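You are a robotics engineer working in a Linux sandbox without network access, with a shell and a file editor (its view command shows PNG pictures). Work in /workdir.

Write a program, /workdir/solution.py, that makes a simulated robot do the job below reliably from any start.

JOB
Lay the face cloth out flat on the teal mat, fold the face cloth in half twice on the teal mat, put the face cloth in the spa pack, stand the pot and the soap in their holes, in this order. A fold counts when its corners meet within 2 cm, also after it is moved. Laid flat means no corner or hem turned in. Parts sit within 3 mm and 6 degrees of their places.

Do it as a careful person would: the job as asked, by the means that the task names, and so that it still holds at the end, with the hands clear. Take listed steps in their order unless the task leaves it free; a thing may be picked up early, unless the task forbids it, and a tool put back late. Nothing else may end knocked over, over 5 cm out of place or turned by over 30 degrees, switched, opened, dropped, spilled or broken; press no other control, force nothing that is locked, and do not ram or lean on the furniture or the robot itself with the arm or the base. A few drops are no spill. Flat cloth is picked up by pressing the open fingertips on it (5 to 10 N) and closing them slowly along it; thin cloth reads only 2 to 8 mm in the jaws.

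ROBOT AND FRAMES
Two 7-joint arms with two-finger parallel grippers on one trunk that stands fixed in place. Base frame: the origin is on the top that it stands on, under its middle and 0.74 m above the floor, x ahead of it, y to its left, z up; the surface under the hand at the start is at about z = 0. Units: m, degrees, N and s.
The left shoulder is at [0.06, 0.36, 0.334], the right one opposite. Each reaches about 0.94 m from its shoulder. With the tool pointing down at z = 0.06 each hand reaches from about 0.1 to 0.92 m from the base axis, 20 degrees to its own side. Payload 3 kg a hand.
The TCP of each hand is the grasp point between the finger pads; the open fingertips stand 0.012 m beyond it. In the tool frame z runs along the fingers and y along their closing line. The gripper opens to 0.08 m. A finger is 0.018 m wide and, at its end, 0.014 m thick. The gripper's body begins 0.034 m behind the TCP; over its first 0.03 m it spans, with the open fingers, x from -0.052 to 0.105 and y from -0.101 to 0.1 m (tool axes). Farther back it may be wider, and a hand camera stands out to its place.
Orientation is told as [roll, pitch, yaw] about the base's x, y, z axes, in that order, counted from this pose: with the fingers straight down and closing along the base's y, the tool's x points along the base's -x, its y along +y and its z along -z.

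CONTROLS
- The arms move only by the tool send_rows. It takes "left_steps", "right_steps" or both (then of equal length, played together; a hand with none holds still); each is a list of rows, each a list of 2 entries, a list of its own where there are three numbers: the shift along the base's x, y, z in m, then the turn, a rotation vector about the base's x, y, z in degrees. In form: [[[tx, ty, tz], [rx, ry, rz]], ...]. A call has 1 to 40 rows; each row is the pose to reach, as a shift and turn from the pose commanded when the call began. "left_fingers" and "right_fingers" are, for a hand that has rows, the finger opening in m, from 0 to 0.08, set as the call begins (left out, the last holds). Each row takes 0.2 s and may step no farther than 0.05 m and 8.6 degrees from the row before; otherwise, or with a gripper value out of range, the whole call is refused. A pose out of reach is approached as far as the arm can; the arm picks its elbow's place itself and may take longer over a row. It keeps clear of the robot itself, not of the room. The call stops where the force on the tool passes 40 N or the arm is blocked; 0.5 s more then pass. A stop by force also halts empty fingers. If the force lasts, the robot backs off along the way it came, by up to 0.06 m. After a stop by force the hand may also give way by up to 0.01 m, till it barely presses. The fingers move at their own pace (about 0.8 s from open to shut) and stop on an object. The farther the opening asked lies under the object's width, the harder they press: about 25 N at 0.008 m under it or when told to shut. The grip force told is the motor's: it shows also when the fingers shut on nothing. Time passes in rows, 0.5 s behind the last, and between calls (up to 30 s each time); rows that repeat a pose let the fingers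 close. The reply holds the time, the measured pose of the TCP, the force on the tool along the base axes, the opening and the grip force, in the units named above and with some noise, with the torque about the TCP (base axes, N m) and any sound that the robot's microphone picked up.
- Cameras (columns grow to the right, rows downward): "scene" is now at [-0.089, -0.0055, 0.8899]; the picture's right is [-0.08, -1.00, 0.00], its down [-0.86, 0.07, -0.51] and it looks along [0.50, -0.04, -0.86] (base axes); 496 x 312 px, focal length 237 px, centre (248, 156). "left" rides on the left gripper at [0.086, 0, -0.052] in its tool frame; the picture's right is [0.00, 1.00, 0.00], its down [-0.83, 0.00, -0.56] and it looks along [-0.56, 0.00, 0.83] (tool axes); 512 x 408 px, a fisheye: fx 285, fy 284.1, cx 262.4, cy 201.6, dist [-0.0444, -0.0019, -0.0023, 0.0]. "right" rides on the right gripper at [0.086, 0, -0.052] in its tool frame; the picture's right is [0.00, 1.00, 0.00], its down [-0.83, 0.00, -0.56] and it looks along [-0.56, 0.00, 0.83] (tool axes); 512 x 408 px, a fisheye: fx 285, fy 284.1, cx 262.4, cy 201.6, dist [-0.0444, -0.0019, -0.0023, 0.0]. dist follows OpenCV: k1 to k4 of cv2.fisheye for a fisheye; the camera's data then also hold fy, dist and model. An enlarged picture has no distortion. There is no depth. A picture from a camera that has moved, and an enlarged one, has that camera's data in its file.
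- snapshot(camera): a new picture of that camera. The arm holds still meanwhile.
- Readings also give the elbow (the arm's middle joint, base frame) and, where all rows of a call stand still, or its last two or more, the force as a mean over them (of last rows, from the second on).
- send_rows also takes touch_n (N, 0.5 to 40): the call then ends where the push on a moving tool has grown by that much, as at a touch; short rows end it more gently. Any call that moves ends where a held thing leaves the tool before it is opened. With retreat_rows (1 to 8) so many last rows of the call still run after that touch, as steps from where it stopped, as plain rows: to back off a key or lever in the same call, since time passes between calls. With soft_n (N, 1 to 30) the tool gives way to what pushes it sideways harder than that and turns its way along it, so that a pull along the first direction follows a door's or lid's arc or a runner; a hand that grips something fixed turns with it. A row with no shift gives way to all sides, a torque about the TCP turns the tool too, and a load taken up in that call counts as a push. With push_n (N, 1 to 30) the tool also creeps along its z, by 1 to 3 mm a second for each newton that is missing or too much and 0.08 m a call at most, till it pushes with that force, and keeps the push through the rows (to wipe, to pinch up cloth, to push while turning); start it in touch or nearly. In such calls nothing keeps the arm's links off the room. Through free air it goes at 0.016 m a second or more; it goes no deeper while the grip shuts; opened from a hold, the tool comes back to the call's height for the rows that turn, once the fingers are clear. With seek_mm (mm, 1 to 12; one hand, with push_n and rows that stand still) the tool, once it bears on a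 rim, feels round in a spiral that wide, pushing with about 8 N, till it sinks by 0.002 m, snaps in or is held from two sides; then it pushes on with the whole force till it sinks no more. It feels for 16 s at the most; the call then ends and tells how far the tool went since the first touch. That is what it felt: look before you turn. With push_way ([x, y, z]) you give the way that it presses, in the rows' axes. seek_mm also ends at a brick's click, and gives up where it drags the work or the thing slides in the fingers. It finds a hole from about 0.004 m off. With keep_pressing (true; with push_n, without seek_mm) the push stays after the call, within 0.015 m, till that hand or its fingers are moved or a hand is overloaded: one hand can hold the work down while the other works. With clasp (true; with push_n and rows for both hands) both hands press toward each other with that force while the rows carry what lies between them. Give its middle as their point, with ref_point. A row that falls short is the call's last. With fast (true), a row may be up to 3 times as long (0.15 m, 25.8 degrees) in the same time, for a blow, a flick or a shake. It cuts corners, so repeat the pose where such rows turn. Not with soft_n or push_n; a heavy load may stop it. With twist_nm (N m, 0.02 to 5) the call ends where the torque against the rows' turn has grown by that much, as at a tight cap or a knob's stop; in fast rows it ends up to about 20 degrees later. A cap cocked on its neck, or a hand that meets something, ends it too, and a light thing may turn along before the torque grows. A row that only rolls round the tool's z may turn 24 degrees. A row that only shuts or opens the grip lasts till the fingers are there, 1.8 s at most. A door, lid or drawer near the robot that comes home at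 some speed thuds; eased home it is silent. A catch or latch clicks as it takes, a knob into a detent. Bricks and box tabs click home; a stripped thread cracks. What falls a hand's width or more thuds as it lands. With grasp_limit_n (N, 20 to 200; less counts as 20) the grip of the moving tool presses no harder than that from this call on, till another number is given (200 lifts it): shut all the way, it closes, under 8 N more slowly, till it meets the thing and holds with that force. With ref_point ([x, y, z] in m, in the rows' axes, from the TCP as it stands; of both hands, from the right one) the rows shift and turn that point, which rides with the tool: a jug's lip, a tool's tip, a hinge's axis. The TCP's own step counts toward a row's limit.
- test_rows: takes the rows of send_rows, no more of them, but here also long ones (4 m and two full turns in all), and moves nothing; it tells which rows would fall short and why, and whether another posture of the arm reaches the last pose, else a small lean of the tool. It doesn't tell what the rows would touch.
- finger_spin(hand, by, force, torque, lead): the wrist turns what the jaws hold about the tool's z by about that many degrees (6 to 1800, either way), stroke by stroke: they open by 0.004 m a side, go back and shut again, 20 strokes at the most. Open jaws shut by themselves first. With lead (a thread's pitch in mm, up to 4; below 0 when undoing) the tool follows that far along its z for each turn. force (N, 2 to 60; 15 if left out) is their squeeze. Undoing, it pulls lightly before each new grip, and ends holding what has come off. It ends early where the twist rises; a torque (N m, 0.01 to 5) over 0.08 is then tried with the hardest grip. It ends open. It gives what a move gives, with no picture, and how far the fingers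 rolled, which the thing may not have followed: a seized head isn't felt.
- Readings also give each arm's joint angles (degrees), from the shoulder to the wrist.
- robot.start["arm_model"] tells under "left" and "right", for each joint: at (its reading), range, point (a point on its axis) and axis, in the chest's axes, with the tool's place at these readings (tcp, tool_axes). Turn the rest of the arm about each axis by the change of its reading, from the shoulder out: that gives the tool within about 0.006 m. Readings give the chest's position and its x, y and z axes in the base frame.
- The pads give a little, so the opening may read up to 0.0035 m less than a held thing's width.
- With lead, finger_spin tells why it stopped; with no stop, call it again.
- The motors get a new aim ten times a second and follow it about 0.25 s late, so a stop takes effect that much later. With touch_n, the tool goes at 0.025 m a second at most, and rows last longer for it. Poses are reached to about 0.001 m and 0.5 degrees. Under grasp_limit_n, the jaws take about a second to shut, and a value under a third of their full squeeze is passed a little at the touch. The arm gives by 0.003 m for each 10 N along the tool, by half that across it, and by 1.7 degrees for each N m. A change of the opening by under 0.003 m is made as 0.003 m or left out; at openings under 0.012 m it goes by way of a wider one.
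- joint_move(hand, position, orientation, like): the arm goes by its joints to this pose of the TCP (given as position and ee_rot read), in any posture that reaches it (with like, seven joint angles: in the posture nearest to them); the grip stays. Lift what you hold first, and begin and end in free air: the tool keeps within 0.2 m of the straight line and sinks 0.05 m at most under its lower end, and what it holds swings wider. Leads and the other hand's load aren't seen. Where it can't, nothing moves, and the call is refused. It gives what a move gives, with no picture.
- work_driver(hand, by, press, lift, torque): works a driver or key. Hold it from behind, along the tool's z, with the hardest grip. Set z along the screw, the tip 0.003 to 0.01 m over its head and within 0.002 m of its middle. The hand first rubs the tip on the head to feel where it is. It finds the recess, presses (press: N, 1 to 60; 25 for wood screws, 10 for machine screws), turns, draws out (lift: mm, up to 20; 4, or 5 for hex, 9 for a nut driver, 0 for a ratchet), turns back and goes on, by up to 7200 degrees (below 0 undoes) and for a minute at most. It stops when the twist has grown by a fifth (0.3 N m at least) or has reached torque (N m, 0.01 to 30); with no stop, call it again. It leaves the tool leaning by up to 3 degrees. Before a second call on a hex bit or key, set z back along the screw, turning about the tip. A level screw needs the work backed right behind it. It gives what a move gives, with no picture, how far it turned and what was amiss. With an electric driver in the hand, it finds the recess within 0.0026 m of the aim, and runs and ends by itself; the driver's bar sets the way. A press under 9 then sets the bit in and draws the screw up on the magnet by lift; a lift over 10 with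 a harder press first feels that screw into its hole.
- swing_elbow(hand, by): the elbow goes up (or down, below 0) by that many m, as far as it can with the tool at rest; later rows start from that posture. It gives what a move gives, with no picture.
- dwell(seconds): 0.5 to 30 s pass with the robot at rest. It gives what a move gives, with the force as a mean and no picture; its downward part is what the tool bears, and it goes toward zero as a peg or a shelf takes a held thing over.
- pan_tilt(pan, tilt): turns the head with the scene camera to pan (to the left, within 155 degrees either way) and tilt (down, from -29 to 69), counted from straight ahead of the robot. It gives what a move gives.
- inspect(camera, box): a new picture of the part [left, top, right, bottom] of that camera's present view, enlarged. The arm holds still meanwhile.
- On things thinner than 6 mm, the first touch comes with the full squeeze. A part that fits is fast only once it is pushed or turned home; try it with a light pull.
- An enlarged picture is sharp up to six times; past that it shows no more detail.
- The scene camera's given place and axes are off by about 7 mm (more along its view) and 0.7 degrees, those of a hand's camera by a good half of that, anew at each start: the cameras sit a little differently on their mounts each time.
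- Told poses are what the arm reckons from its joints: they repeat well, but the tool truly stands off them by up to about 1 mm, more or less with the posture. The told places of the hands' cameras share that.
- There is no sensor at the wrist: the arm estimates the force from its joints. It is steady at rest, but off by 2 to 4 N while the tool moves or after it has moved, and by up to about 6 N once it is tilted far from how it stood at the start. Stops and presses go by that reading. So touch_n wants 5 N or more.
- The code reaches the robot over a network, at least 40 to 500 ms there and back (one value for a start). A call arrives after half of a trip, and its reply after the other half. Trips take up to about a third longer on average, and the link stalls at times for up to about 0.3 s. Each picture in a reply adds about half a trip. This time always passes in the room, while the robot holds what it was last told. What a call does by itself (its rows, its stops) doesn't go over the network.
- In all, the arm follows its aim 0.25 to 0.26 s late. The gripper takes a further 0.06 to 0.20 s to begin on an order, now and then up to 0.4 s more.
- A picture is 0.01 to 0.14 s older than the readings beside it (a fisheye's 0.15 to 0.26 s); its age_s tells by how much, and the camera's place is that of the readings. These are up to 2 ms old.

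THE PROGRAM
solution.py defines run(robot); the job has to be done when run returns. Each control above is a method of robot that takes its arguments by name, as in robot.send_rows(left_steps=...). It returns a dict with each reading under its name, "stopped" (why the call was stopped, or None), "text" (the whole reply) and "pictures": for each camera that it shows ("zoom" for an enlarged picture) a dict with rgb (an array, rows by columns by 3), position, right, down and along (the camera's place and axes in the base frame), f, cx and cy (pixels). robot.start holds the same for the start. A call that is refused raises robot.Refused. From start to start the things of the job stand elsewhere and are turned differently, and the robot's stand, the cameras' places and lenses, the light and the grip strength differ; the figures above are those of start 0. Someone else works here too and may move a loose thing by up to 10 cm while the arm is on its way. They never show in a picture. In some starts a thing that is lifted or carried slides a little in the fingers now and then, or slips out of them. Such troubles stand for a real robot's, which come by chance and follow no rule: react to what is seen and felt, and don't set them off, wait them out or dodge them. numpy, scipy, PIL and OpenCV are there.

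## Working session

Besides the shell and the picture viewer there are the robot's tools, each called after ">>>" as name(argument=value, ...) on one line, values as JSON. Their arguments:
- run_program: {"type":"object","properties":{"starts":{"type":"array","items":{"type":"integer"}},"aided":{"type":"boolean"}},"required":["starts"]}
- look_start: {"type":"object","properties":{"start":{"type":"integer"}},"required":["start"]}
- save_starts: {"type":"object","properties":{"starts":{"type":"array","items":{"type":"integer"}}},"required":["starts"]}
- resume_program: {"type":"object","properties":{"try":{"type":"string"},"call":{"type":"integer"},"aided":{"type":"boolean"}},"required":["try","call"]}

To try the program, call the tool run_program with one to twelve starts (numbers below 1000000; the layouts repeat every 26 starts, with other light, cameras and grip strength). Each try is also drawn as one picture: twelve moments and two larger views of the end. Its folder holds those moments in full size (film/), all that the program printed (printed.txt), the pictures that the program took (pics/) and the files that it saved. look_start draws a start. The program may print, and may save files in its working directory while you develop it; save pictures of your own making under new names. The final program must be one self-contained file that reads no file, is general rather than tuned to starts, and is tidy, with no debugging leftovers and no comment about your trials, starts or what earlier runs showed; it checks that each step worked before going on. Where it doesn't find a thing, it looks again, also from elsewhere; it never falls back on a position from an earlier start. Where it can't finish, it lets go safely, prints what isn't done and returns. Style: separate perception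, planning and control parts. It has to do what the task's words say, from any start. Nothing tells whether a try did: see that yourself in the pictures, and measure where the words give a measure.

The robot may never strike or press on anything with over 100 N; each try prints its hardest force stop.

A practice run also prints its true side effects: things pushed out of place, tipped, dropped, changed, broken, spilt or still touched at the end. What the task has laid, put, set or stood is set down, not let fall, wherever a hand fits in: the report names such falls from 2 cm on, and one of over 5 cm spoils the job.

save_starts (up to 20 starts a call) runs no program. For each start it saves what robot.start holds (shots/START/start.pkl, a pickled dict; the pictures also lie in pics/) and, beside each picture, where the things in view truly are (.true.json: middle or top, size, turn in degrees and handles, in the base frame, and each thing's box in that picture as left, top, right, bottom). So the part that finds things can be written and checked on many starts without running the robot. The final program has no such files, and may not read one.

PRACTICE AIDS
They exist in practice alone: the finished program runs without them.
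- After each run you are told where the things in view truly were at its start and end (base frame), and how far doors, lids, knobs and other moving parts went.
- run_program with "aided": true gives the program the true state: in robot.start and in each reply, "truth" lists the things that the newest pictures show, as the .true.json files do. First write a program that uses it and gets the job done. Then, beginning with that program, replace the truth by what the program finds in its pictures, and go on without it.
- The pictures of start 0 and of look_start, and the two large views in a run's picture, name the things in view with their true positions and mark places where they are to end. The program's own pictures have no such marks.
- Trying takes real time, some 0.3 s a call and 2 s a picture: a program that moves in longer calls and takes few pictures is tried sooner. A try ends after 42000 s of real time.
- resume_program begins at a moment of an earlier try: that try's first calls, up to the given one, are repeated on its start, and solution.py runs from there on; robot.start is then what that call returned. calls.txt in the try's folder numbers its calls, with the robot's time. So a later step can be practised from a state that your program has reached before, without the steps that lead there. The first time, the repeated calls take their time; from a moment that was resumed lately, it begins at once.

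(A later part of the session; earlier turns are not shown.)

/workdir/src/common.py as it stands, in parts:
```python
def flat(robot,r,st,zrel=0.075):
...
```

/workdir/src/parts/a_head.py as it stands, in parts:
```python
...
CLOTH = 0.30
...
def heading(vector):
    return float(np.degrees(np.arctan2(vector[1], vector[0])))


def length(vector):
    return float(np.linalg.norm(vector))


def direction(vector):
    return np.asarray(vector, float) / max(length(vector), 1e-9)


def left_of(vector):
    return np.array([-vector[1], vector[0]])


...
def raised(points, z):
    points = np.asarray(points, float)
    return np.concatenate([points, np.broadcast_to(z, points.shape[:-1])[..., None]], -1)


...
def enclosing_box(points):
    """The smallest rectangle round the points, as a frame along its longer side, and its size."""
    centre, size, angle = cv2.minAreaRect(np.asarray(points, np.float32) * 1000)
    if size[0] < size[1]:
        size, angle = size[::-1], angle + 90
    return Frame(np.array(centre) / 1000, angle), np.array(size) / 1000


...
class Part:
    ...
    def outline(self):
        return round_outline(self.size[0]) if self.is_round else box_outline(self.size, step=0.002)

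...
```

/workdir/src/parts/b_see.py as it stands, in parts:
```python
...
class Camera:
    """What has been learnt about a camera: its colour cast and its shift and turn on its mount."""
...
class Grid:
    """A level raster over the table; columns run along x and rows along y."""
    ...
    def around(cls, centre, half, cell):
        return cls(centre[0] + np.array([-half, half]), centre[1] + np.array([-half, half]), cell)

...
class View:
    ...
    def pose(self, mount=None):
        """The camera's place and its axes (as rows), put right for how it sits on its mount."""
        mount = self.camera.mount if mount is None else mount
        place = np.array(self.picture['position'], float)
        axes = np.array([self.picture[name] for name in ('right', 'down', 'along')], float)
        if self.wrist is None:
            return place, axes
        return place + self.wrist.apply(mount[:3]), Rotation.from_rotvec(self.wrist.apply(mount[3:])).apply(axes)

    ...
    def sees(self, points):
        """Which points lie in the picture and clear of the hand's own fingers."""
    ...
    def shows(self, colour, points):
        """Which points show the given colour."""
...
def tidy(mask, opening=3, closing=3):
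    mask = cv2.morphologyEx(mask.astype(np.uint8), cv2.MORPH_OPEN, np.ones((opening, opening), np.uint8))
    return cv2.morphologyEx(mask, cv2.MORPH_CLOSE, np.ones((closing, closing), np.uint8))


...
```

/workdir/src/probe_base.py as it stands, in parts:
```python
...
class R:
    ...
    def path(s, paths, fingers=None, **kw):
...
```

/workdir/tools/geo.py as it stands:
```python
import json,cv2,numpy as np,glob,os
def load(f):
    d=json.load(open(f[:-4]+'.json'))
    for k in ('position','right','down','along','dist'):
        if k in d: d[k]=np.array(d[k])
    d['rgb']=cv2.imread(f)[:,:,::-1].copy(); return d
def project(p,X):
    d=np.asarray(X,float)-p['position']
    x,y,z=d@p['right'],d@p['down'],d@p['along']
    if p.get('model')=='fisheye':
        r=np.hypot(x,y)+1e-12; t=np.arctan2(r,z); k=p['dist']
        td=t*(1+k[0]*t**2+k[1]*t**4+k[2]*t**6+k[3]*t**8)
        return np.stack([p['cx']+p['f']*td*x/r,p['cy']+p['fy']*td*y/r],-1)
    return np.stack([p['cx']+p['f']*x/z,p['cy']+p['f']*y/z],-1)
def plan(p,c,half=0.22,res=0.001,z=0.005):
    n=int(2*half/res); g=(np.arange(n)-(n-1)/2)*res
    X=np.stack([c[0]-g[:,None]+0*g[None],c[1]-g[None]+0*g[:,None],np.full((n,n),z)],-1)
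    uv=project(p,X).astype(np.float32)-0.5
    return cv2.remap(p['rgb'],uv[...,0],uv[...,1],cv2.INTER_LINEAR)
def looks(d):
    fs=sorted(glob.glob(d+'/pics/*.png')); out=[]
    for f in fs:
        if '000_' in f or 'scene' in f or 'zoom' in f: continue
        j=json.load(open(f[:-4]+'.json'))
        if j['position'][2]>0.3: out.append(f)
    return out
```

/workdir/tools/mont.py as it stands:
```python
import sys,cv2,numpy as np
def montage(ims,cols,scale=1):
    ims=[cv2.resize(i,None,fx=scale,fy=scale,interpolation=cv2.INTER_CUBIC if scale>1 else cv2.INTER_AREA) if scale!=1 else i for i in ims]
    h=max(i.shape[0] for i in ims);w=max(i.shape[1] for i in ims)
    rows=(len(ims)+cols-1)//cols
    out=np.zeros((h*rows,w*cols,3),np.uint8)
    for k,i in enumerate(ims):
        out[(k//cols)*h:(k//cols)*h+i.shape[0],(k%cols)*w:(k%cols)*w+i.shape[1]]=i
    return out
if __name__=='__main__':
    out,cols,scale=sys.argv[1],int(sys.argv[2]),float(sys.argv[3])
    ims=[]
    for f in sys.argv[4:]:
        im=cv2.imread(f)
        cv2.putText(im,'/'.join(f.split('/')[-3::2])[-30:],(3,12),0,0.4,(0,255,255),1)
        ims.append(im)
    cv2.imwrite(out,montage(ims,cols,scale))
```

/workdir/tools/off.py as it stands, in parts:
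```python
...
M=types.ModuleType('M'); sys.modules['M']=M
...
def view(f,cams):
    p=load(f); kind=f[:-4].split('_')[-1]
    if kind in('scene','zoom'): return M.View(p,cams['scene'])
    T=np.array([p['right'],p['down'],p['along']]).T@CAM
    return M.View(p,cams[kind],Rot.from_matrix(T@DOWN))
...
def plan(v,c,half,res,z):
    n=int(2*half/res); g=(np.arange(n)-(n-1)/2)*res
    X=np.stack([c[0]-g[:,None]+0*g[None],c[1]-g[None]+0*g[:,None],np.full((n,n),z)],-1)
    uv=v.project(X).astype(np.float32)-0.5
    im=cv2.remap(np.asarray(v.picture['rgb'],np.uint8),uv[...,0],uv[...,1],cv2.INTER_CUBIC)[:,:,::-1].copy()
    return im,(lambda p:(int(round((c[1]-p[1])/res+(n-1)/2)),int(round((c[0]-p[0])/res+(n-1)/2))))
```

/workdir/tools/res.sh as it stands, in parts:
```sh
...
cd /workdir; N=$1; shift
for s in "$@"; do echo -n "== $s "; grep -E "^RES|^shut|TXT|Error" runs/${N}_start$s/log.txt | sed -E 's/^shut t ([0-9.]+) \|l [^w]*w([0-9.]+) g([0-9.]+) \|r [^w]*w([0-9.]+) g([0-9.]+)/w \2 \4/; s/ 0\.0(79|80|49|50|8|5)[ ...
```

View /workdir/view/m.png

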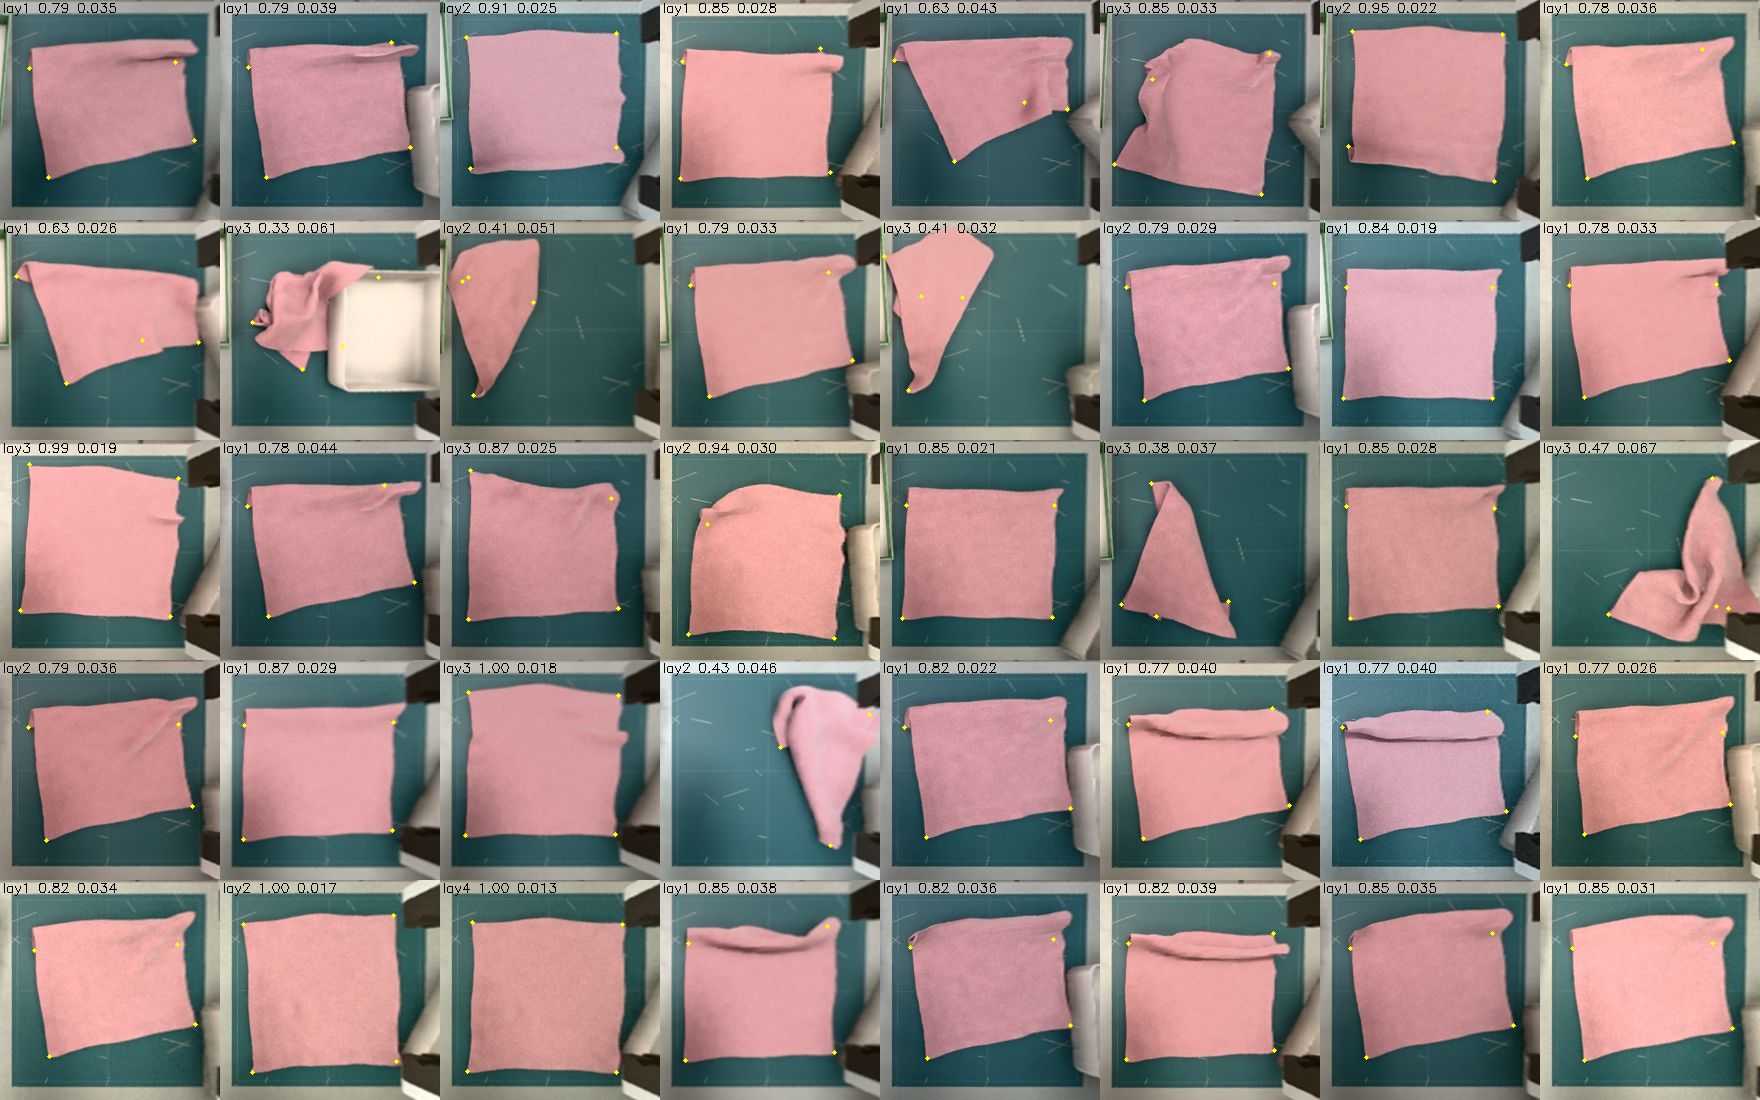

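```bash
cd /workdir/src/parts; cat > c_cloth.py <<'E'

# ---- the cloth ----

@dataclass
class Corner:
    point: np.ndarray
    angle: float
    index: int


class Outline:
    """The cloth's outline from above: evenly spaced points, counter-clockwise."""
    STEP = 0.001

    def __init__(self, points, area):
        ring = gaussian_filter1d(points, 1.5, axis=0, mode='wrap')
        ring = np.vstack([ring, ring[:1]])
        way = np.concatenate([[0], np.cumsum(np.linalg.norm(np.diff(ring, axis=0), axis=1))])
        self.points = np.stack([np.interp(np.arange(0, way[-1], self.STEP), way, ring[:, i]) for i in (0, 1)], 1)
        self.area = area
        self.box, self.size = enclosing_box(self.points)

    def stretch(self, first, last):
        return self.points[np.arange(first, last + 1) % len(self.points)]

    def between(self, a, b):
        return self.stretch(a.index, a.index + (b.index - a.index) % len(self.points))

    def line(self, first, last):
        points = self.stretch(first, last)
        along = np.linalg.svd(points - points.mean(0))[2][0]
        return points.mean(0), along * np.sign(along @ (points[-1] - points[0]))

    @cached_property
    def corners(self):
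        """The sharp outward bends, each where the lines of its two hems cross."""
        ahead = np.roll(self.points, -22, 0) - self.points
        behind = self.points - np.roll(self.points, 22, 0)
        bend = (np.degrees(np.arctan2(*ahead.T[::-1]) - np.arctan2(*behind.T[::-1])) + 150) % 360 - 150
        peaks = (bend > 40) & (bend >= maximum_filter1d(bend, 51, mode='wrap'))
        corners = []
        for i in np.flatnonzero(peaks):
            (p, into), (q, out) = self.line(i - 30, i - 6), self.line(i + 6, i + 30)
            crossing = p + into * np.linalg.lstsq(np.stack([into, -out], 1), q - p, rcond=None)[0][0]
            point = crossing if length(crossing - self.points[i]) < 0.006 else self.points[i]
            corners.append(Corner(point, 180 - (heading(out) - heading(into)) % 360, i))
        return corners

    def bulge(self, a, b):
        """How far the outline strays from the straight line between two corners."""
        return float(np.abs((self.between(a, b) - a.point) @ left_of(direction(b.point - a.point))).max())

    def ripple(self, a, b):
        """The size of the worst small kink in the hem between two corners."""
        hem = self.between(a, b)[8:-8] @ left_of(direction(b.point - a.point))
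        return float(np.abs(hem - gaussian_filter1d(hem, 10, mode='nearest'))[8:-8].max()) if len(hem) > 30 else 0.0

    def reach(self, point, way, width=0.009):
        """How far the cloth extends from the point along a direction, within a lane of that half-width."""
        lane = self.points[np.abs((self.points - point) @ left_of(way)) < width]
        along = (lane - point) @ way
        return float(np.median(along[along > along.max() - 0.012])) if len(lane) else 0.0


def find_cloth(views, z, grid=TABLE):
    """The outline of what all views that see a point take for cloth there, at that height."""
    points = raised(grid.xy, z)
    seen = np.array([view.sees(points) for view in views])
    pink = np.array([view.shows('pink', points) for view in views])
    blobs = grid.blobs(tidy((pink | ~seen).all(0) & seen.any(0), 5), 0.05 * CLOTH ** 2)
    return Outline(*blobs[0]) if blobs else None


def flat_corners(outline):
    """The four corners, counter-clockwise, if the outline is that of the whole cloth lying flat."""
    corners = sorted(outline.corners, key=lambda corner: corner.angle)[:4]
    corners.sort(key=lambda corner: corner.index)
    if len(corners) < 4 or outline.area < 0.97 * CLOTH ** 2:
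        return None
    for a, b in zip(corners, corners[1:] + corners[:1]):
        if abs(length(a.point - b.point) - CLOTH) > 0.009 or abs(a.angle - 90) > 20:
            return None
        if outline.bulge(a, b) > 0.014 or outline.ripple(a, b) > 0.003:
            return None
    return np.array([corner.point for corner in corners])

E
sed -i 's/from scipy.ndimage import .*/from scipy.ndimage import gaussian_filter1d, map_coordinates, maximum_filter1d/' a_head.py
cd /workdir; cat > /tmp/t5.py <<'E'
import sys; sys.path.insert(0,'/workdir/tools')
from off import *
import pickle
np.set_printoptions(precision=1,suppress=True,linewidth=200)
D=[d for d in pickle.load(open('/tmp/old.pkl','rb')) if d['tag'].startswith('lay') and d['open']>0.9]
err=[]
for d in sorted(D,key=lambda d:(d['top'],-d['open'])):
    C={k:M.Camera(*v) for k,v in d['cams'].items()}; V=[view(f,C) for f in d['files']]
    o=M.find_cloth(V,0.005,M.Grid.around(d['mat'],0.26,0.001)); f=M.flat_corners(o); K=o.corners; T=d['corners'][:,:2]
    E=[(a,b) for a,b in zip(K,K[1:]+K[:1])]
    print(d['run'][14:],d['tag'],d['open'],d['top'],'FLAT' if f is not None else 'no  ','area %.3f'%(o.area/0.09),'ang',[int(k.angle) for k in K],'len',[int(1000*M.length(a.point-b.point)) for a,b in E],'bulge',[int(1000*o.bulge(a,b)) for a,b in E],'rip',np.array([1000*o.ripple(a,b) for a,b in E]))
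    if f is not None:
        for t in T: p=f[np.linalg.norm(f-t,axis=1).argmin()]; err.append([*((p-t)*np.sign(t-T.mean(0))),*(p-t)])
err=np.array(err)*1000; print('outward',err.mean(0),err.std(0),np.abs(err).max(0))
E
python3 /tmp/t5.py > /tmp/o5; awk 'NR%4==0 && NR<64' /tmp/o5; awk 'NR>=64 || /no  /' /tmp/o5
```

```text
017_start38 lay2 1.0 0.007 no   area 0.962 ang [91, 88, 76, 86] len [302, 294, 289, 299] bulge [10, 9, 12, 12] rip [0.5 0.6 0.8 0.9]
018_start83 lay2 1.0 0.007 FLAT area 0.985 ang [90, 86, 77, 82] len [301, 303, 297, 302] bulge [10, 8, 13, 7] rip [0.5 0.6 0.7 0.8]
015_start31 lay2 1.0 0.008 no   area 0.968 ang [90, 82, 82, 83] len [302, 293, 293, 304] bulge [11, 12, 11, 9] rip [0.7 0.8 0.7 0.7]
015_start80 lay2 1.0 0.008 FLAT area 0.979 ang [87, 84, 72, 87] len [301, 296, 299, 302] bulge [11, 12, 11, 9] rip [0.6 1.  0.7 0.7]
016_start2 lay2 1.0 0.008 FLAT area 0.976 ang [89, 87, 74, 87] len [301, 296, 296, 301] bulge [10, 8, 11, 9] rip [0.6 0.5 0.8 0.7]
016_start57 lay2 1.0 0.008 FLAT area 0.982 ang [96, 86, 71, 89] len [300, 297, 298, 301] bulge [12, 10, 11, 8] rip [0.6 0.7 0.5 0.5]
017_start12 lay2 1.0 0.008 FLAT area 0.974 ang [93, 87, 82, 82] len [298, 296, 292, 299] bulge [10, 5, 9, 9] rip [0.7 0.5 0.6 0.8]
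017_start80 lay2 1.0 0.008 FLAT area 0.975 ang [85, 88, 74, 88] len [302, 296, 295, 304] bulge [11, 10, 13, 9] rip [0.5 1.  0.7 0.7]
018_start2 lay2 1.0 0.008 FLAT area 0.972 ang [92, 86, 71, 96] len [299, 295, 294, 299] bulge [11, 11, 11, 13] rip [0.5 1.2 0.7 0.8]
013_start5 lay2 1.0 0.009 FLAT area 0.980 ang [89, 82, 82, 86] len [302, 297, 296, 301] bulge [11, 11, 10, 7] rip [0.7 0.8 0.7 0.8]
013_start28 lay2 1.0 0.01 FLAT area 0.973 ang [92, 90, 74, 79] len [300, 298, 298, 298] bulge [12, 9, 12, 6] rip [0.6 0.8 0.7 1.2]
013_start12 lay2 1.0 0.012 no   area 0.955 ang [91, 87, 86, 89] len [300, 295, 281, 300] bulge [10, 8, 12, 13] rip [0.5 0.5 1.3 0.8]
017_start28 lay2 1.0 0.013 no   area 0.971 ang [91, 92, 83, 87] len [299, 298, 289, 297] bulge [13, 5, 11, 6] rip [0.6 0.6 0.6 0.9]
015_start54 lay3 1.0 0.016 no   area 0.970 ang [83, 96, 82, 88] len [289, 300, 300, 298] bulge [6, 3, 7, 4] rip [0.6 0.9 0.7 0.6]
013_start80 lay3 1.0 0.018 no   area 0.949 ang [89, 88, 78, 76] len [301, 288, 304, 280] bulge [18, 11, 8, 5] rip [0.6 1.1 0.7 1.3]
017_start38 lay2 1.0 0.007 no   area 0.962 ang [91, 88, 76, 86] len [302, 294, 289, 299] bulge [10, 9, 12, 12] rip [0.5 0.6 0.8 0.9]
015_start28 lay2 1.0 0.008 no   area 0.976 ang [87, 86, 81, 93] len [300, 298, 290, 301] bulge [12, 8, 12, 9] rip [0.9 1.1 0.6 0.9]
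015_start31 lay2 1.0 0.008 no   area 0.968 ang [90, 82, 82, 83] len [302, 293, 293, 304] bulge [11, 12, 11, 9] rip [0.7 0.8 0.7 0.7]
015_start37 lay2 1.0 0.008 no   area 0.974 ang [86, 85, 72, 83] len [301, 301, 295, 302] bulge [10, 8, 14, 8] rip [0.7 0.8 0.5 1. ]
016_start31 lay2 1.0 0.008 no   area 0.967 ang [90, 82, 80, 84] len [301, 297, 288, 301] bulge [11, 10, 12, 11] rip [0.5 0.9 0.7 0.5]
017_start11 lay2 1.0 0.008 no   area 0.968 ang [88, 85, 76, 84] len [301, 295, 294, 300] bulge [12, 11, 11, 10] rip [0.6 0.6 0.5 0.6]
017_start31 lay2 1.0 0.008 no   area 0.961 ang [92, 81, 81, 75] len [301, 300, 291, 297] bulge [12, 8, 13, 6] rip [0.8 0.9 0.7 0.8]
017_start31 lay3 1.0 0.008 no   area 0.969 ang [84, 80, 85, 77] len [295, 301, 302, 296] bulge [5, 4, 7, 5] rip [0.5 0.7 0.5 0.7]
017_start83 lay2 1.0 0.008 no   area 0.975 ang [91, 87, 69, 91] len [301, 299, 290, 295] bulge [11, 4, 11, 6] rip [0.6 1.2 0.7 0.9]
018_start106 lay2 1.0 0.008 no   area 0.974 ang [89, 88, 75, 86] len [302, 298, 294, 302] bulge [13, 10, 14, 7] rip [0.5 0.6 0.6 0.8]
012_start11 lay2 1.0 0.009 no   area 0.967 ang [92, 83, 77, 77] len [302, 291, 298, 296] bulge [11, 9, 6, 7] rip [0.7 0.8 0.6 1.4]
015_start11 lay2 1.0 0.009 no   area 0.969 ang [87, 85, 86, 84] len [302, 299, 293, 299] bulge [11, 9, 13, 5] rip [0.5 0.8 0.9 1.4]
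016_start28 lay2 1.0 0.01 no   area 0.969 ang [88, 87, 73, 86] len [301, 300, 293, 299] bulge [10, 8, 13, 8] rip [0.5 0.7 0.6 0.8]
013_start12 lay3 0.97 0.01 no   area 0.946 ang [99, 99, 81, 86] len [279, 291, 300, 296] bulge [7, 10, 8, 17] rip [1.6 0.7 0.5 0.6]
017_start2 lay2 1.0 0.011 no   area 0.956 ang [93, 84, 73, 93] len [300, 289, 288, 301] bulge [10, 12, 11, 15] rip [0.7 1.2 0.5 0.8]
013_start12 lay2 1.0 0.012 no   area 0.955 ang [91, 87, 86, 89] len [300, 295, 281, 300] bulge [10, 8, 12, 13] rip [0.5 0.5 1.3 0.8]
012_start2 lay2 1.0 0.013 no   area 0.963 ang [90, 87, 81, 89] len [300, 287, 297, 293] bulge [11, 9, 5, 8] rip [0.6 1.1 0.8 0.9]
017_start28 lay2 1.0 0.013 no   area 0.971 ang [91, 92, 83, 87] len [299, 298, 289, 297] bulge [13, 5, 11, 6] rip [0.6 0.6 0.6 0.9]
018_start28 lay2 1.0 0.015 no   area 0.969 ang [90, 87, 75, 88] len [301, 298, 289, 297] bulge [13, 8, 11, 9] rip [0.8 0.8 0.8 1. ]
015_start54 lay3 1.0 0.016 no   area 0.970 ang [83, 96, 82, 88] len [289, 300, 300, 298] bulge [6, 3, 7, 4] rip [0.6 0.9 0.7 0.6]
015_start38 lay1 0.93 0.016 no   area 0.883 ang [89, 89, 79, 88] len [293, 265, 297, 274] bulge [8, 3, 8, 7] rip [0.8 0.6 0.6 0.6]
015_start54 lay2 1.0 0.017 no   area 0.974 ang [92, 83, 85, 89] len [303, 297, 289, 299] bulge [11, 7, 10, 6] rip [0.5 0.6 0.6 1.3]
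013_start2 lay2 0.98 0.017 no   area 0.942 ang [92, 90, 80, 90] len [301, 291, 302, 266] bulge [12, 8, 6, 11] rip [0.6 0.9 0.7 1.7]
013_start80 lay3 1.0 0.018 no   area 0.949 ang [89, 88, 78, 76] len [301, 288, 304, 280] bulge [18, 11, 8, 5] rip [0.6 1.1 0.7 1.3]
018_start28 lay3 1.0 0.018 no   area 0.956 ang [87, 85, 76, 84] len [289, 301, 300, 295] bulge [5, 4, 9, 3] rip [0.7 0.7 0.5 0.8]
016_start38 lay1 0.92 0.018 no   area 0.887 ang [88, 92, 80, 89] len [292, 264, 297, 275] bulge [8, 3, 8, 8] rip [0.7 0.5 0.6 0.8]
013_start2 lay3 0.99 0.019 no   area 0.940 ang [91, 86, 71, 83] len [297, 294, 302, 276] bulge [12, 6, 8, 5] rip [0.6 1.1 1.  1.3]
017_start38 lay1 0.93 0.019 no   area 0.887 ang [88, 94, 77, 87] len [292, 267, 299, 274] bulge [7, 3, 8, 6] rip [0.7 0.5 0.6 0.5]
012_start5 lay2 0.98 0.021 no   area 0.957 ang [89, 82, 76, 92] len [301, 298, 296, 273] bulge [11, 8, 4, 8] rip [0.5 1.  1.1 0.6]
015_start2 lay2 1.0 0.022 no   area 0.972 ang [94, 88, 64, 94] len [300, 295, 285, 299] bulge [10, 6, 10, 10] rip [0.6 1.3 0.9 1.4]
012_start4 lay2 0.95 0.022 no   area 0.925 ang [92, 86, 100, 82] len [301, 260, 292, 296] bulge [11, 8, 5, 10] rip [0.6 3.  0.8 0.8]
012_start0 lay2 0.98 0.023 no   area 0.941 ang [90, 85, 61, 87] len [302, 258, 291, 298] bulge [10, 9, 6, 9] rip [0.5 1.9 0.6 0.9]
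018_start28 lay4 1.0 0.024 no   area 0.970 ang [91, 84, 71, 100] len [300, 301, 286, 297] bulge [11, 7, 12, 11] rip [0.5 0.7 0.6 1.2]
013_start80 lay2 0.98 0.025 no   area 0.943 ang [87, 85, 81, 72] len [302, 289, 299, 267] bulge [10, 8, 12, 8] rip [0.8 0.9 0.9 2.6]
012_start12 lay2 0.91 0.025 no   area 0.879 ang [96, 87, 68, 88] len [298, 271, 291, 255] bulge [10, 6, 4, 6] rip [0.7 2.6 0.8 0.9]
013_start37 lay2 0.94 0.03 no   area 0.899 ang [94, 119, 80, 92] len [278, 248, 288, 284] bulge [40, 8, 13, 10] rip [2.2 1.1 0.9 1.2]
017_start12 lay1 0.98 0.032 no   area 0.926 ang [91, 84, 81, 90] len [299, 255, 294, 300] bulge [15, 10, 8, 11] rip [0.6 2.4 0.7 0.7]
018_start12 lay1 0.91 0.046 no   area 0.861 ang [89, 129, 77, 88] len [286, 235, 298, 271] bulge [25, 3, 8, 7] rip [0.7 0.7 0.7 0.6]
outward [ 1.   0.2 -0.8  0.4] [1.3 1.5 1.4 1.4] [5.4 5.6 5.4 5.6]
```

```bash
cd /workdir; cat > /tmp/t6.py <<'E'
import sys; sys.path.insert(0,'/workdir/tools')
from off import *
import pickle
np.set_printoptions(precision=1,suppress=True,linewidth=200)
D=[d for d in pickle.load(open('/tmp/old.pkl','rb')) if d['tag']=='fold1' and d['run'][14:17] in('016','017')]
ims=[]
for d in D[:20:2]:
    C={k:M.Camera(*v) for k,v in d['cams'].items()}; V=[view(f,C) for f in d['files']]; T=d['corners']
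    for k,(i,j) in enumerate(((0,3),(1,2))):
        c=(T[i]+T[j])/2-[0.055,0,0]
        for v in (V[k],):
            im,px=plan(v,c,0.09,0.0005,0.010); im=im[:,100:260].copy()
            for q,col in((i,(0,255,255)),(j,(255,0,0))): a=px(T[q]); cv2.circle(im,(a[0]-100,a[1]),2,col,-1)
            cv2.putText(im,'%s'%np.round((T[i]-T[j])*1000).astype(int),(2,350),0,0.45,(255,255,255),1); ims.append(im)
cv2.imwrite('/workdir/view/m.png',montage(ims,10))
E
python3 /tmp/t6.py
```

```text
(no output)
```

View /workdir/view/m.png

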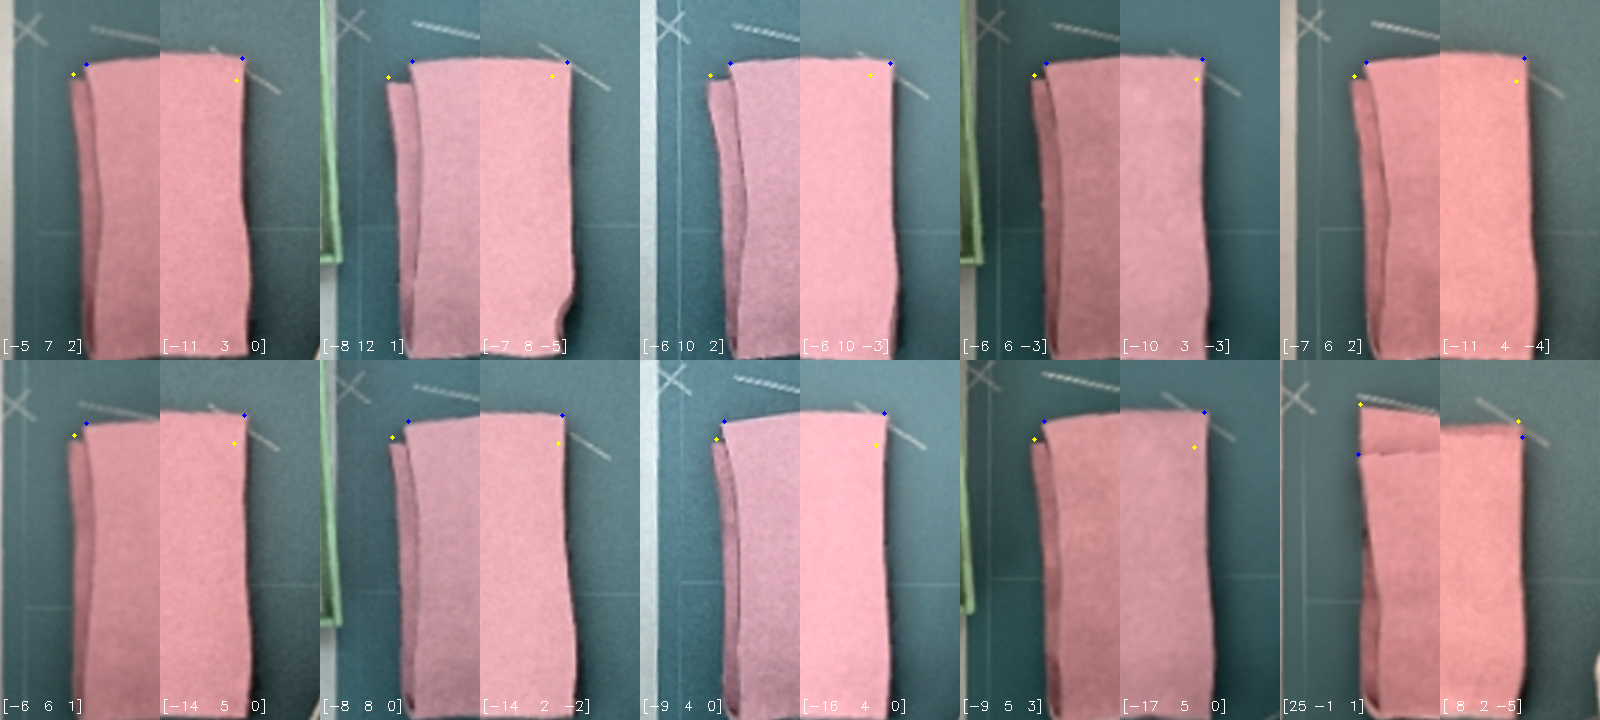

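```bash
cd /workdir; for d in runs/017_start* runs/018_start*; do echo -n "$d "; grep -E "^RES (fold1|held|fold2|pack)|^fold2" $d/log.txt | sed 's/RES //; s/along/al/; s/across/ac/' | tr '\n' '|' | cut -c1-330; echo; done; cat > /tmp/t7.py <<'E'
import sys; sys.path.insert(0,'/workdir/tools')
from off import *
import pickle,re
D=[d for d in pickle.load(open('/tmp/old.pkl','rb')) if d['tag']=='fold1' and d['run'][14:17] in('017','018')]
ims=[]
for d in D:
    C={k:M.Camera(*v) for k,v in d['cams'].items()}
    fs=[f for f in sorted(glob.glob(d['run']+'/pics/*_left.png')) if f>d['files'][1] and json.load(open(f[:-4]+'.json'))['position'][2]>0.27]
    m=re.search(r'RES fold2 (.*)',open(d['run']+'/log.txt').read())
    if not fs or not m: continue
    v=view(fs[0],C); o=M.find_cloth([v],0.015)
    im,px=plan(v,o.box.centre,0.11,0.00075,0.02)
    t=m.group(1); cv2.putText(im,d['run'][14:]+' '+t[t.index('along')+5:t.index('across')],(2,12),0,0.42,(255,255,255),1); cv2.putText(im,t[t.index('across'):t.index('max')+6],(2,285),0,0.42,(255,255,255),1); ims.append(im)
cv2.imwrite('/workdir/view/m.png',montage(ims,6))
E
python3 /tmp/t7.py
```

```text
runs/017_start106 fold1 0.54 0.018 [-6.  6.  1.] [-14.   5.   0.]|fold2 0.3 0.043 al [-1, 14, -15, 2] ac [-7, -19, 24, 1] max 51|pack (0.07, 0.015, 0.05) 0.28 0.046 al [6, 4, -13, 3] ac [-8, -23, 33, -1] max 58|

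runs/017_start11 fold1 0.57 0.038 [-278.  -74.    0.] [ 20.  34. -35.]|fold2 0.32 0.073 al [47, -4, -54, 12] ac [-10, -32, -13, 56] max 101|pack (0.08, 0.012, 0.055) 0.42 0.059 al [-13, -72, -88, 174] ac [-89, -41, 35, 94] max 280|

runs/017_start12 fold1 0.55 0.018 [-8.  8.  0.] [-14.   2.  -2.]|fold2 0.27 0.049 al [3, 9, -12, 0] ac [-9, -8, 17, 1] max 32|pack (0.07, 0.008, 0.06) 0.26 0.048 al [4, 4, -7, -1] ac [-4, -10, 10, 6] max 22|

runs/017_start2 fold1 0.54 0.02 [-10.   6.  -1.] [-12.   4.   0.]|fold2 0.29 0.045 al [4, 13, -23, 6] ac [-13, -13, 29, -2] max 55|pack (0.07, 0.015, 0.05) 0.23 0.067 al [9, -14, -10, 14] ac [-19, -4, 32, -9] max 54|

runs/017_start28 fold1 0.56 0.019 [-9.  4.  0.] [-16.   4.   0.]|fold2 0.27 0.051 al [-3, 8, -12, 5] ac [-20, -7, 27, -1] max 47|pack (0.08, 0.012, 0.055) 0.25 0.059 al [2, 11, -24, 10] ac [-18, -9, 30, -3] max 55|

runs/017_start31 fold1 0.56 0.021 [-12.   4.  -2.] [-20.   5.   0.]|fold2 0.28 0.048 al [-17, 29, -21, 8] ac [-5, -8, 10, 1] max 53|pack (0.07, 0.008, 0.06) 0.53 0.053 al [143, -144, -142, 143] ac [10, -26, 4, 13] max 288|

runs/017_start38 fold1 0.56 0.018 [-9.  5.  3.] [-17.   5.   0.]|fold2 0.29 0.034 al [8, 9, -20, 4] ac [-9, -14, 19, 2] max 43|pack (0.07, 0.015, 0.05) 0.25 0.054 al [7, -11, -3, 7] ac [-3, -14, 11, 8] max 28|

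runs/017_start5 fold1 0.54 0.021 [-14.   4.   1.] [-16.   2.  -4.]|fold2 0.3 0.05 al [-16, 32, -5, -10] ac [-5, -22, 21, 7] max 56|pack (0.08, 0.012, 0.055) 0.48 0.055 al [160, -114, -108, 60] ac [8, -17, 10, 0] max 275|

runs/017_start57 fold1 0.52 0.019 [25. -1.  1.] [ 8.  2. -5.]|fold2 0.29 0.043 al [-9, 23, -19, 4] ac [14, -15, 17, -18] max 52|pack (0.07, 0.015, 0.05) 0.53 0.052 al [125, -146, -136, 157] ac [42, -48, -10, 17] max 309|

runs/017_start63 fold1 0.54 0.019 [-11.   4.   1.] [-15.   4.  -3.]|fold2 0.32 0.042 al [-4, 19, -22, 6] ac [-6, 0, 11, -4] max 42|pack (0.07, 0.008, 0.06) 0.26 0.054 al [4, 32, -50, 13] ac [9, 15, -40, 14] max 98|

runs/017_start80 fold1 0.53 0.032 [23.  6. -2.] [22.  7. -4.]|fold2 0.28 0.033 al [-2, 19, -31, 14] ac [10, -14, 18, -13] max 59|pack (0.07, 0.008, 0.06) 0.53 0.055 al [138, -153, -127, 143] ac [6, 2, 37, -46] max 300|

runs/017_start83 fold1 0.54 0.018 [-9.  4.  2.] [-15.   3.   0.]|fold2 0.33 0.045 al [-22, 38, -10, -8] ac [-3, -6, 8, 1] max 60|pack (0.08, 0.012, 0.055) 0.52 0.045 al [130, -132, -136, 138] ac [22, -49, -4, 32] max 281|

runs/018_start106 fold1 45 0.52 0.017 [-2.  8. -3.] [-10.   7.  -1.]|held (0.042, 0.003, 0.045, 12) al [156, -72, -80, -5] ac [36, -13, -3, -21] max 239|fold2 0.39 0.041 al [172, -56, -64, -52] ac [38, -12, -2, -24] max 239 [ 3  3  4 21]|pack (0.07, -0.004, 12) 0.32 0.06 al [123, -42, -47, -34] ac [20, -16, 2, -8] max 170 [22  7  7 52]|

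runs/018_start11 fold1 65 0.53 0.02 [-8.  4.  1.] [-15.   4.   0.]|held (0.045, 0.01, 0.055, 12) al [151, -148, -151, 147] ac [-15, 3, 18, -5] max 303|fold2 0.53 0.021 al [152, -147, -151, 147] ac [-5, -6, 9, 2] max 303 [6 3 3 6]|pack (0.075, 0.015, 16) 0.5 0.044 al [152, -147, -152, 146] ac [6, -18, -3, 15] max 305 [7 3 3 6]|

runs/018_start12 fold1 85 0.53 0.018 [-5.  4. -2.] [-17.   1.   0.]|held (0.045, 0.01, 0.03, 8) al [152, -150, -151, 148] ac [-1, -10, 7, 4] max 303|fold2 0.54 0.018 al [152, -150, -151, 148] ac [-1, -10, 7, 4] max 303 [5 3 3 7]|pack (0.07, 0.012, 12) 0.54 0.018 al [152, -150, -151, 148] ac [-1, -10, 7, 4] max 303 [5 3 3 7]|

runs/018_start2 fold1 45 0.54 0.018 [-9.  7.  1.] [-12.   4.   0.]|held (0.042, 0.003, 0.025, 8) al [182, -77, -81, -24] ac [18, -9, 2, -12] max 263|fold2 0.4 0.044 al [195, -66, -70, -58] ac [19, -7, 4, -14] max 265 [12  3  3 33]|pack (0.07, 0.012, 12) 0.31 0.069 al [140, -48, -55, -38] ac [28, -23, -4, -2] max 197 [49  7  7 43]|

runs/018_start28 fold1 65 0.52 0.017 [ 4.  5. -4.] [ 2.  4. -5.]|held (0.05, 0.003, 0.025, 12) al [36, -31, -35, 31] ac [-4, 10, 9, -15] max 72|fold2 0.27 0.049 al [-1, 9, 5, -12] ac [-3, 8, 7, -10] max 27 [24  3  8 16]|pack (0.08, 0.006, 12) 0.25 0.057 al [4, 7, 1, -11] ac [-1, 4, 8, -12] max 24 [20  7 11  9]|

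runs/018_start31 fold1 85 0.53 0.017 [-2.  5. -5.] [-8.  3. -4.]|held (0.045, -0.002, 0.045, 8) al [32, -30, -33, 31] ac [-9, 5, 13, -10] max 68|fold2 0.28 0.045 al [4, 6, 3, -11] ac [-3, -1, 8, -5] max 19 [23  3  7 19]|pack (0.08, 0.006, 12) 0.24 0.052 al [-3, 8, 4, -8] ac [-2, 0, 9, -7] max 20 [37  7 12 12]|

runs/018_start38 fold1 45 0.54 0.018 [-5. 10. -9.] [-5.  8. -5.]|held (0.036, 0.003, 0.03, 12) al [154, -145, -153, 145] ac [4, -9, -5, 9] max 307|fold2 0.53 0.019 al [153, -143, -152, 142] ac [21, -24, -21, 25] max 307 [ 8  3  8 18]|pack (0.08, 0.006, 12) 0.51 0.026 al [152, -142, -150, 140] ac [27, -28, -25, 27] max 306 [ 8  3  8 18]|

runs/018_start5 fold1 65 0.54 0.017 [-11.   3.   0.] [-12.   3.  -5.]|held (0.05, 0.003, 0.045, 8) al [34, -32, -35, 32] ac [-6, -1, 11, -2] max 71|fold2 0.29 0.044 al [3, 8, 5, -15] ac [-7, -1, 11, -2] max 23 [20  3  7 15]|pack (0.07, 0.012, 12) 0.29 0.036 al [5, 13, -4, -15] ac [-5, 7, 8, -9] max 32 [21  7  7 10]|

runs/018_start57 fold1 45 0.54 0.017 [-5. 11.  1.] [-2. 10. -5.]|held (0.042, 0.003, 0.07, 8) al [85, -52, -62, 28] ac [41, -6, -4, -30] max 153|fold2 0.35 0.04 al [106, -30, -41, -34] ac [42, -8, -6, -27] max 156 [ 3  3  8 20]|pack (0.075, 0.015, 16) 0.29 0.071 al [68, -3, -18, -47] ac [52, -8, -6, -38] max 146 [44  7  7 22]|

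runs/018_start63 
runs/018_start80 
runs/018_start83 fold1 65 0.53 0.017 [-5.  4. -3.] [-10.   3.  -2.]|held (0.05, -0.002, 0.07, 12) al [42, -39, -42, 39] ac [-13, 4, 14, -5] max 88|fold2 0.28 0.04 al [5, 5, 2, -11] ac [-4, -3, 7, -2] max 16 [22  3  6 17]|pack (0.07, -0.004, 12) 0.27 0.04 al [3, 13, -6, -11] ac [-1, 7, 1, -6] max 27 [35  7  7 28]|
```

View /workdir/view/m.png

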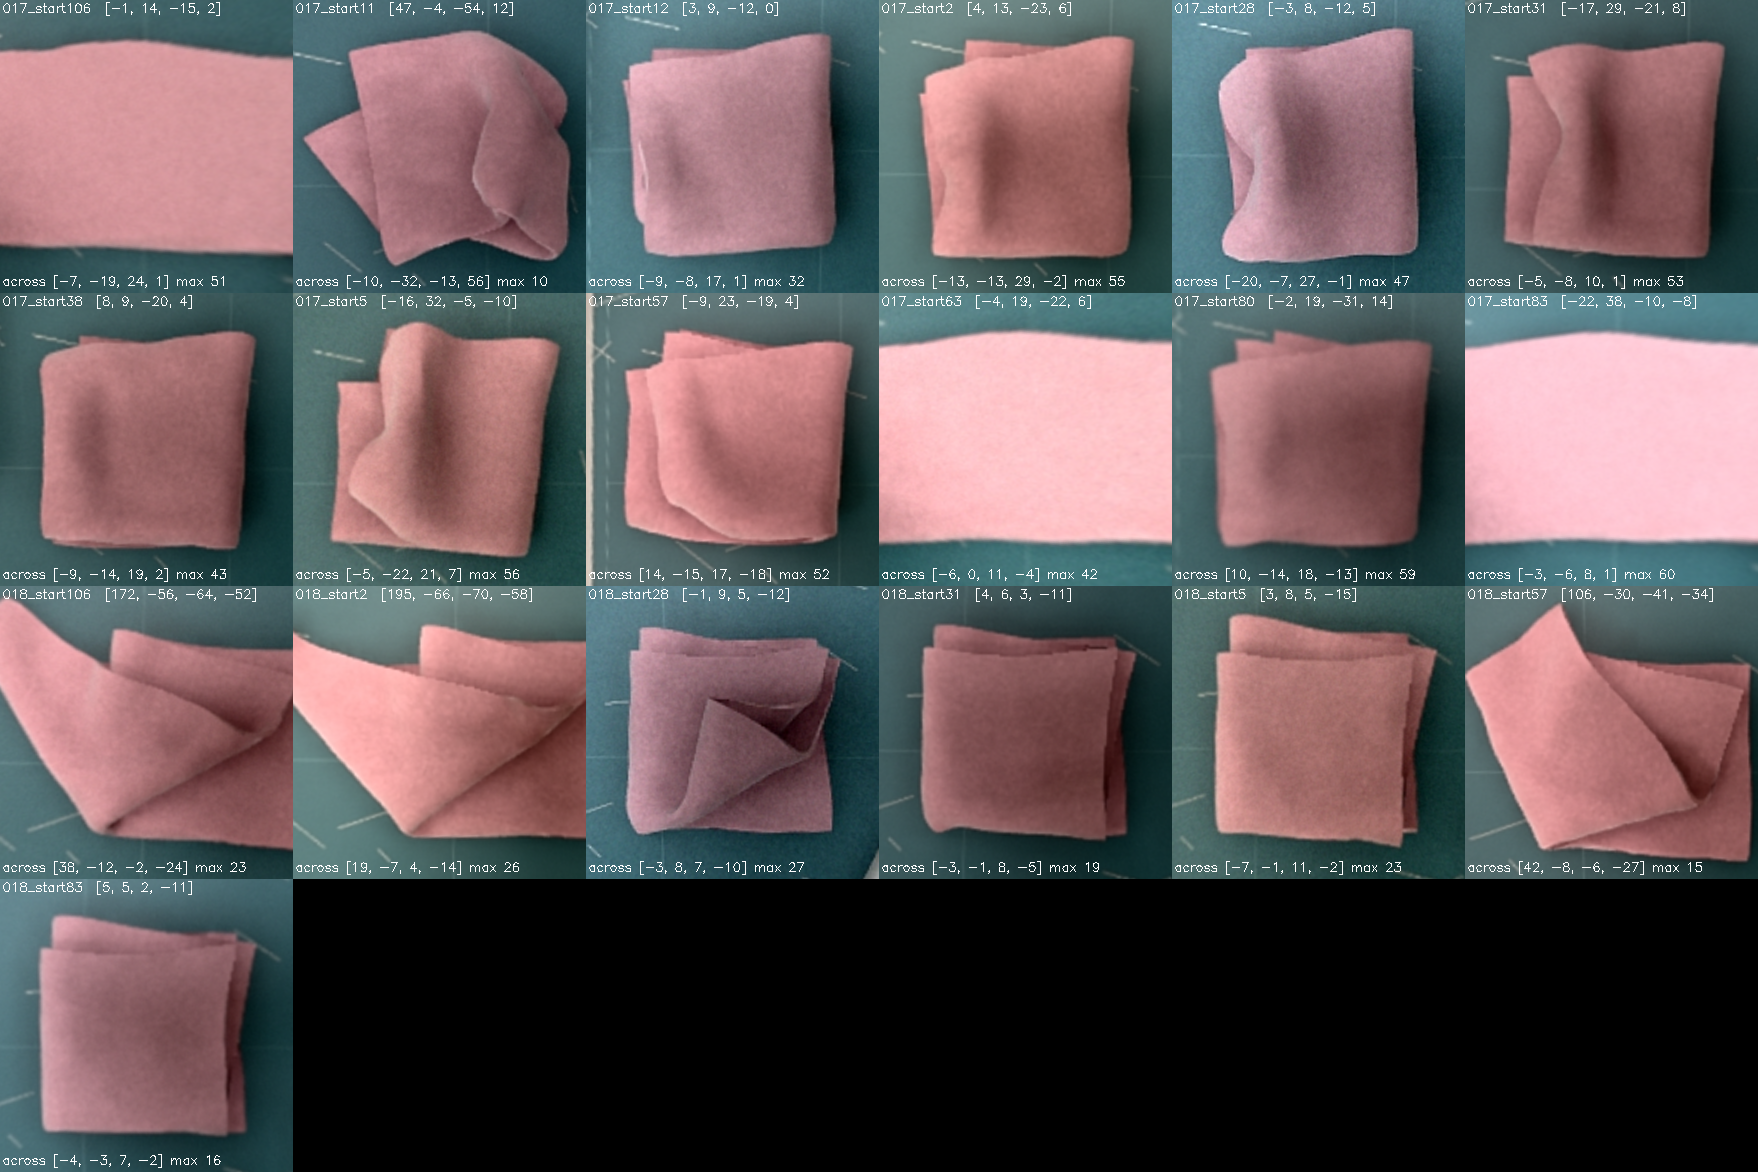

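```bash
cd /workdir; grep -h "^tray" runs/01[2-6]_start*/log.txt | python3 -c "
import sys,re
seen=set()
for l in sys.stdin:
    a,b=re.findall(r'\{.*?\}',l)[:2]; a=eval(a); b=eval(b); n=float(re.search(r'need ([\d.]+)',l).group(1))
    k=(a['yaw'],tuple(a['centre']),b['yaw'])
    if k in seen: continue
    seen.add(k); print(a['centre'][:2],a['yaw'],'need %.3f'%n,'->',[round(y-x,3) for x,y in zip(a['centre'][:2],b['centre'][:2])],b['yaw']-a['yaw'])
" | sort; grep -h "TXT" runs/01[2-9]_start*/log.txt | sed -E 's/[0-9.-]+/N/g' | sort | uniq -c | sort -rn | head -20; grep -h TEST runs/019_start5/log.txt | cut -c1-600
```

```text
[0.3, -0.377] 67.0 need 0.015 -> [-0.002, -0.008] 0.0
[0.324, -0.268] 55.0 need 0.033 -> [-0.006, -0.016] 0.0
[0.34, -0.246] 101.0 need 0.031 -> [0.005, -0.027] 0.0
[0.361, -0.245] 63.0 need 0.051 -> [-0.006, -0.037] -1.0
[0.361, -0.245] 63.0 need 0.051 -> [-0.007, -0.037] 0.0
[0.413, -0.246] 129.0 need 0.057 -> [0.046, -0.053] 0.0
[0.416, -0.276] 64.0 need 0.069 -> [-0.009, -0.048] -1.0
[0.451, -0.255] 96.0 need 0.015 -> [0.001, -0.011] 0.0
[0.47, -0.231] 117.0 need 0.065 -> [0.031, -0.062] 0.0
     64    TXT stops so far: N, the hardest at N N
     47    TXT left hand out of reach, approached as far as the arm can: row N (row N: joint N, N at its end (N is at the shoulder); short by N m and N degrees)
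     22    TXT stopped in row N (left hand): the held thing left the tool; the commanded pose is now the measured one
     13    TXT the left tool went since the first touch: [N, N, N]
     12    TXT stopped in row N (left hand): the force on the tool changed by as much as was asked; the commanded pose now lies on the row's line, as far along as the tool got
     11    TXT left hand out of reach, approached as far as the arm can: row N (row N: the arm would meet the other arm; short by N m and N degrees)
      8    TXT stopped in row N (right hand): the force on the tool changed by as much as was asked; the commanded pose now lies on the row's line, as far along as the tool go
      8    TXT stopped in row N (left hand): it sank and bears again, or is held from two sides; the commanded pose is now the measured one
      7    TXT right hand out of reach, approached as far as the arm can: row N (row N: the arm would meet the other arm; short by N m and N degrees)
      6    TXT stopped in row N (left hand): the force on the tool passed its limit at N N (the readings are from after the stop); the commanded pose is now the measured one
      4    TXT stopped in row N (right hand): the held thing left the tool; the commanded pose is now the measured one
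      3    TXT stops so far: N
      3    TXT stopped in row N (left hand): the force on the tool passed its limit at N N (the readings are from after the stop) (hand on the other arm); the commanded pose 
      3    TXT left hand out of reach, approached as far as the arm can: row N (row N: the arm would meet the robot's body; short by N m and N degrees)
      2    TXT left hand out of reach, approached as far as the arm can: row N (row N: joint N, N, N at its end (N is at the shoulder); short by N m and N degrees)
      1    TXT the right forearm leant on something, up to N N
      1    TXT stopped in row N (right hand): the force on the tool passed its limit at N N (the readings are from after the stop); the commanded pose is now the measured on
      1    TXT stopped in row N (right hand): the force on the tool passed its limit at N N (the readings are from after the stop) (hand on the other arm); the commanded pos
      1    TXT stopped in row N (right hand): the arm was blocked; the commanded pose is now the measured one
      1    TXT right hand out of reach, approached as far as the arm can: row N (row N: the arm can't take that pose from this posture; short by N m and N degrees)
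TEST {'stopped': None, 'text': 'every row is in reach', 'every row is in reach': '', 'pictures': {}}
TEST {'stopped': None, 'text': 'left hand would fall short: row 2 (row 2: the arm would meet the other arm; short by 0.375 m and 33.0 degrees; no clear posture reaches the last pose from here)', 'left hand would fall short': 'row 2 (row 2: the arm would meet the other arm; short by 0.375 m and 33.0 degrees; no clear posture reaches the last pose from here)', 'pictures': {}}
```

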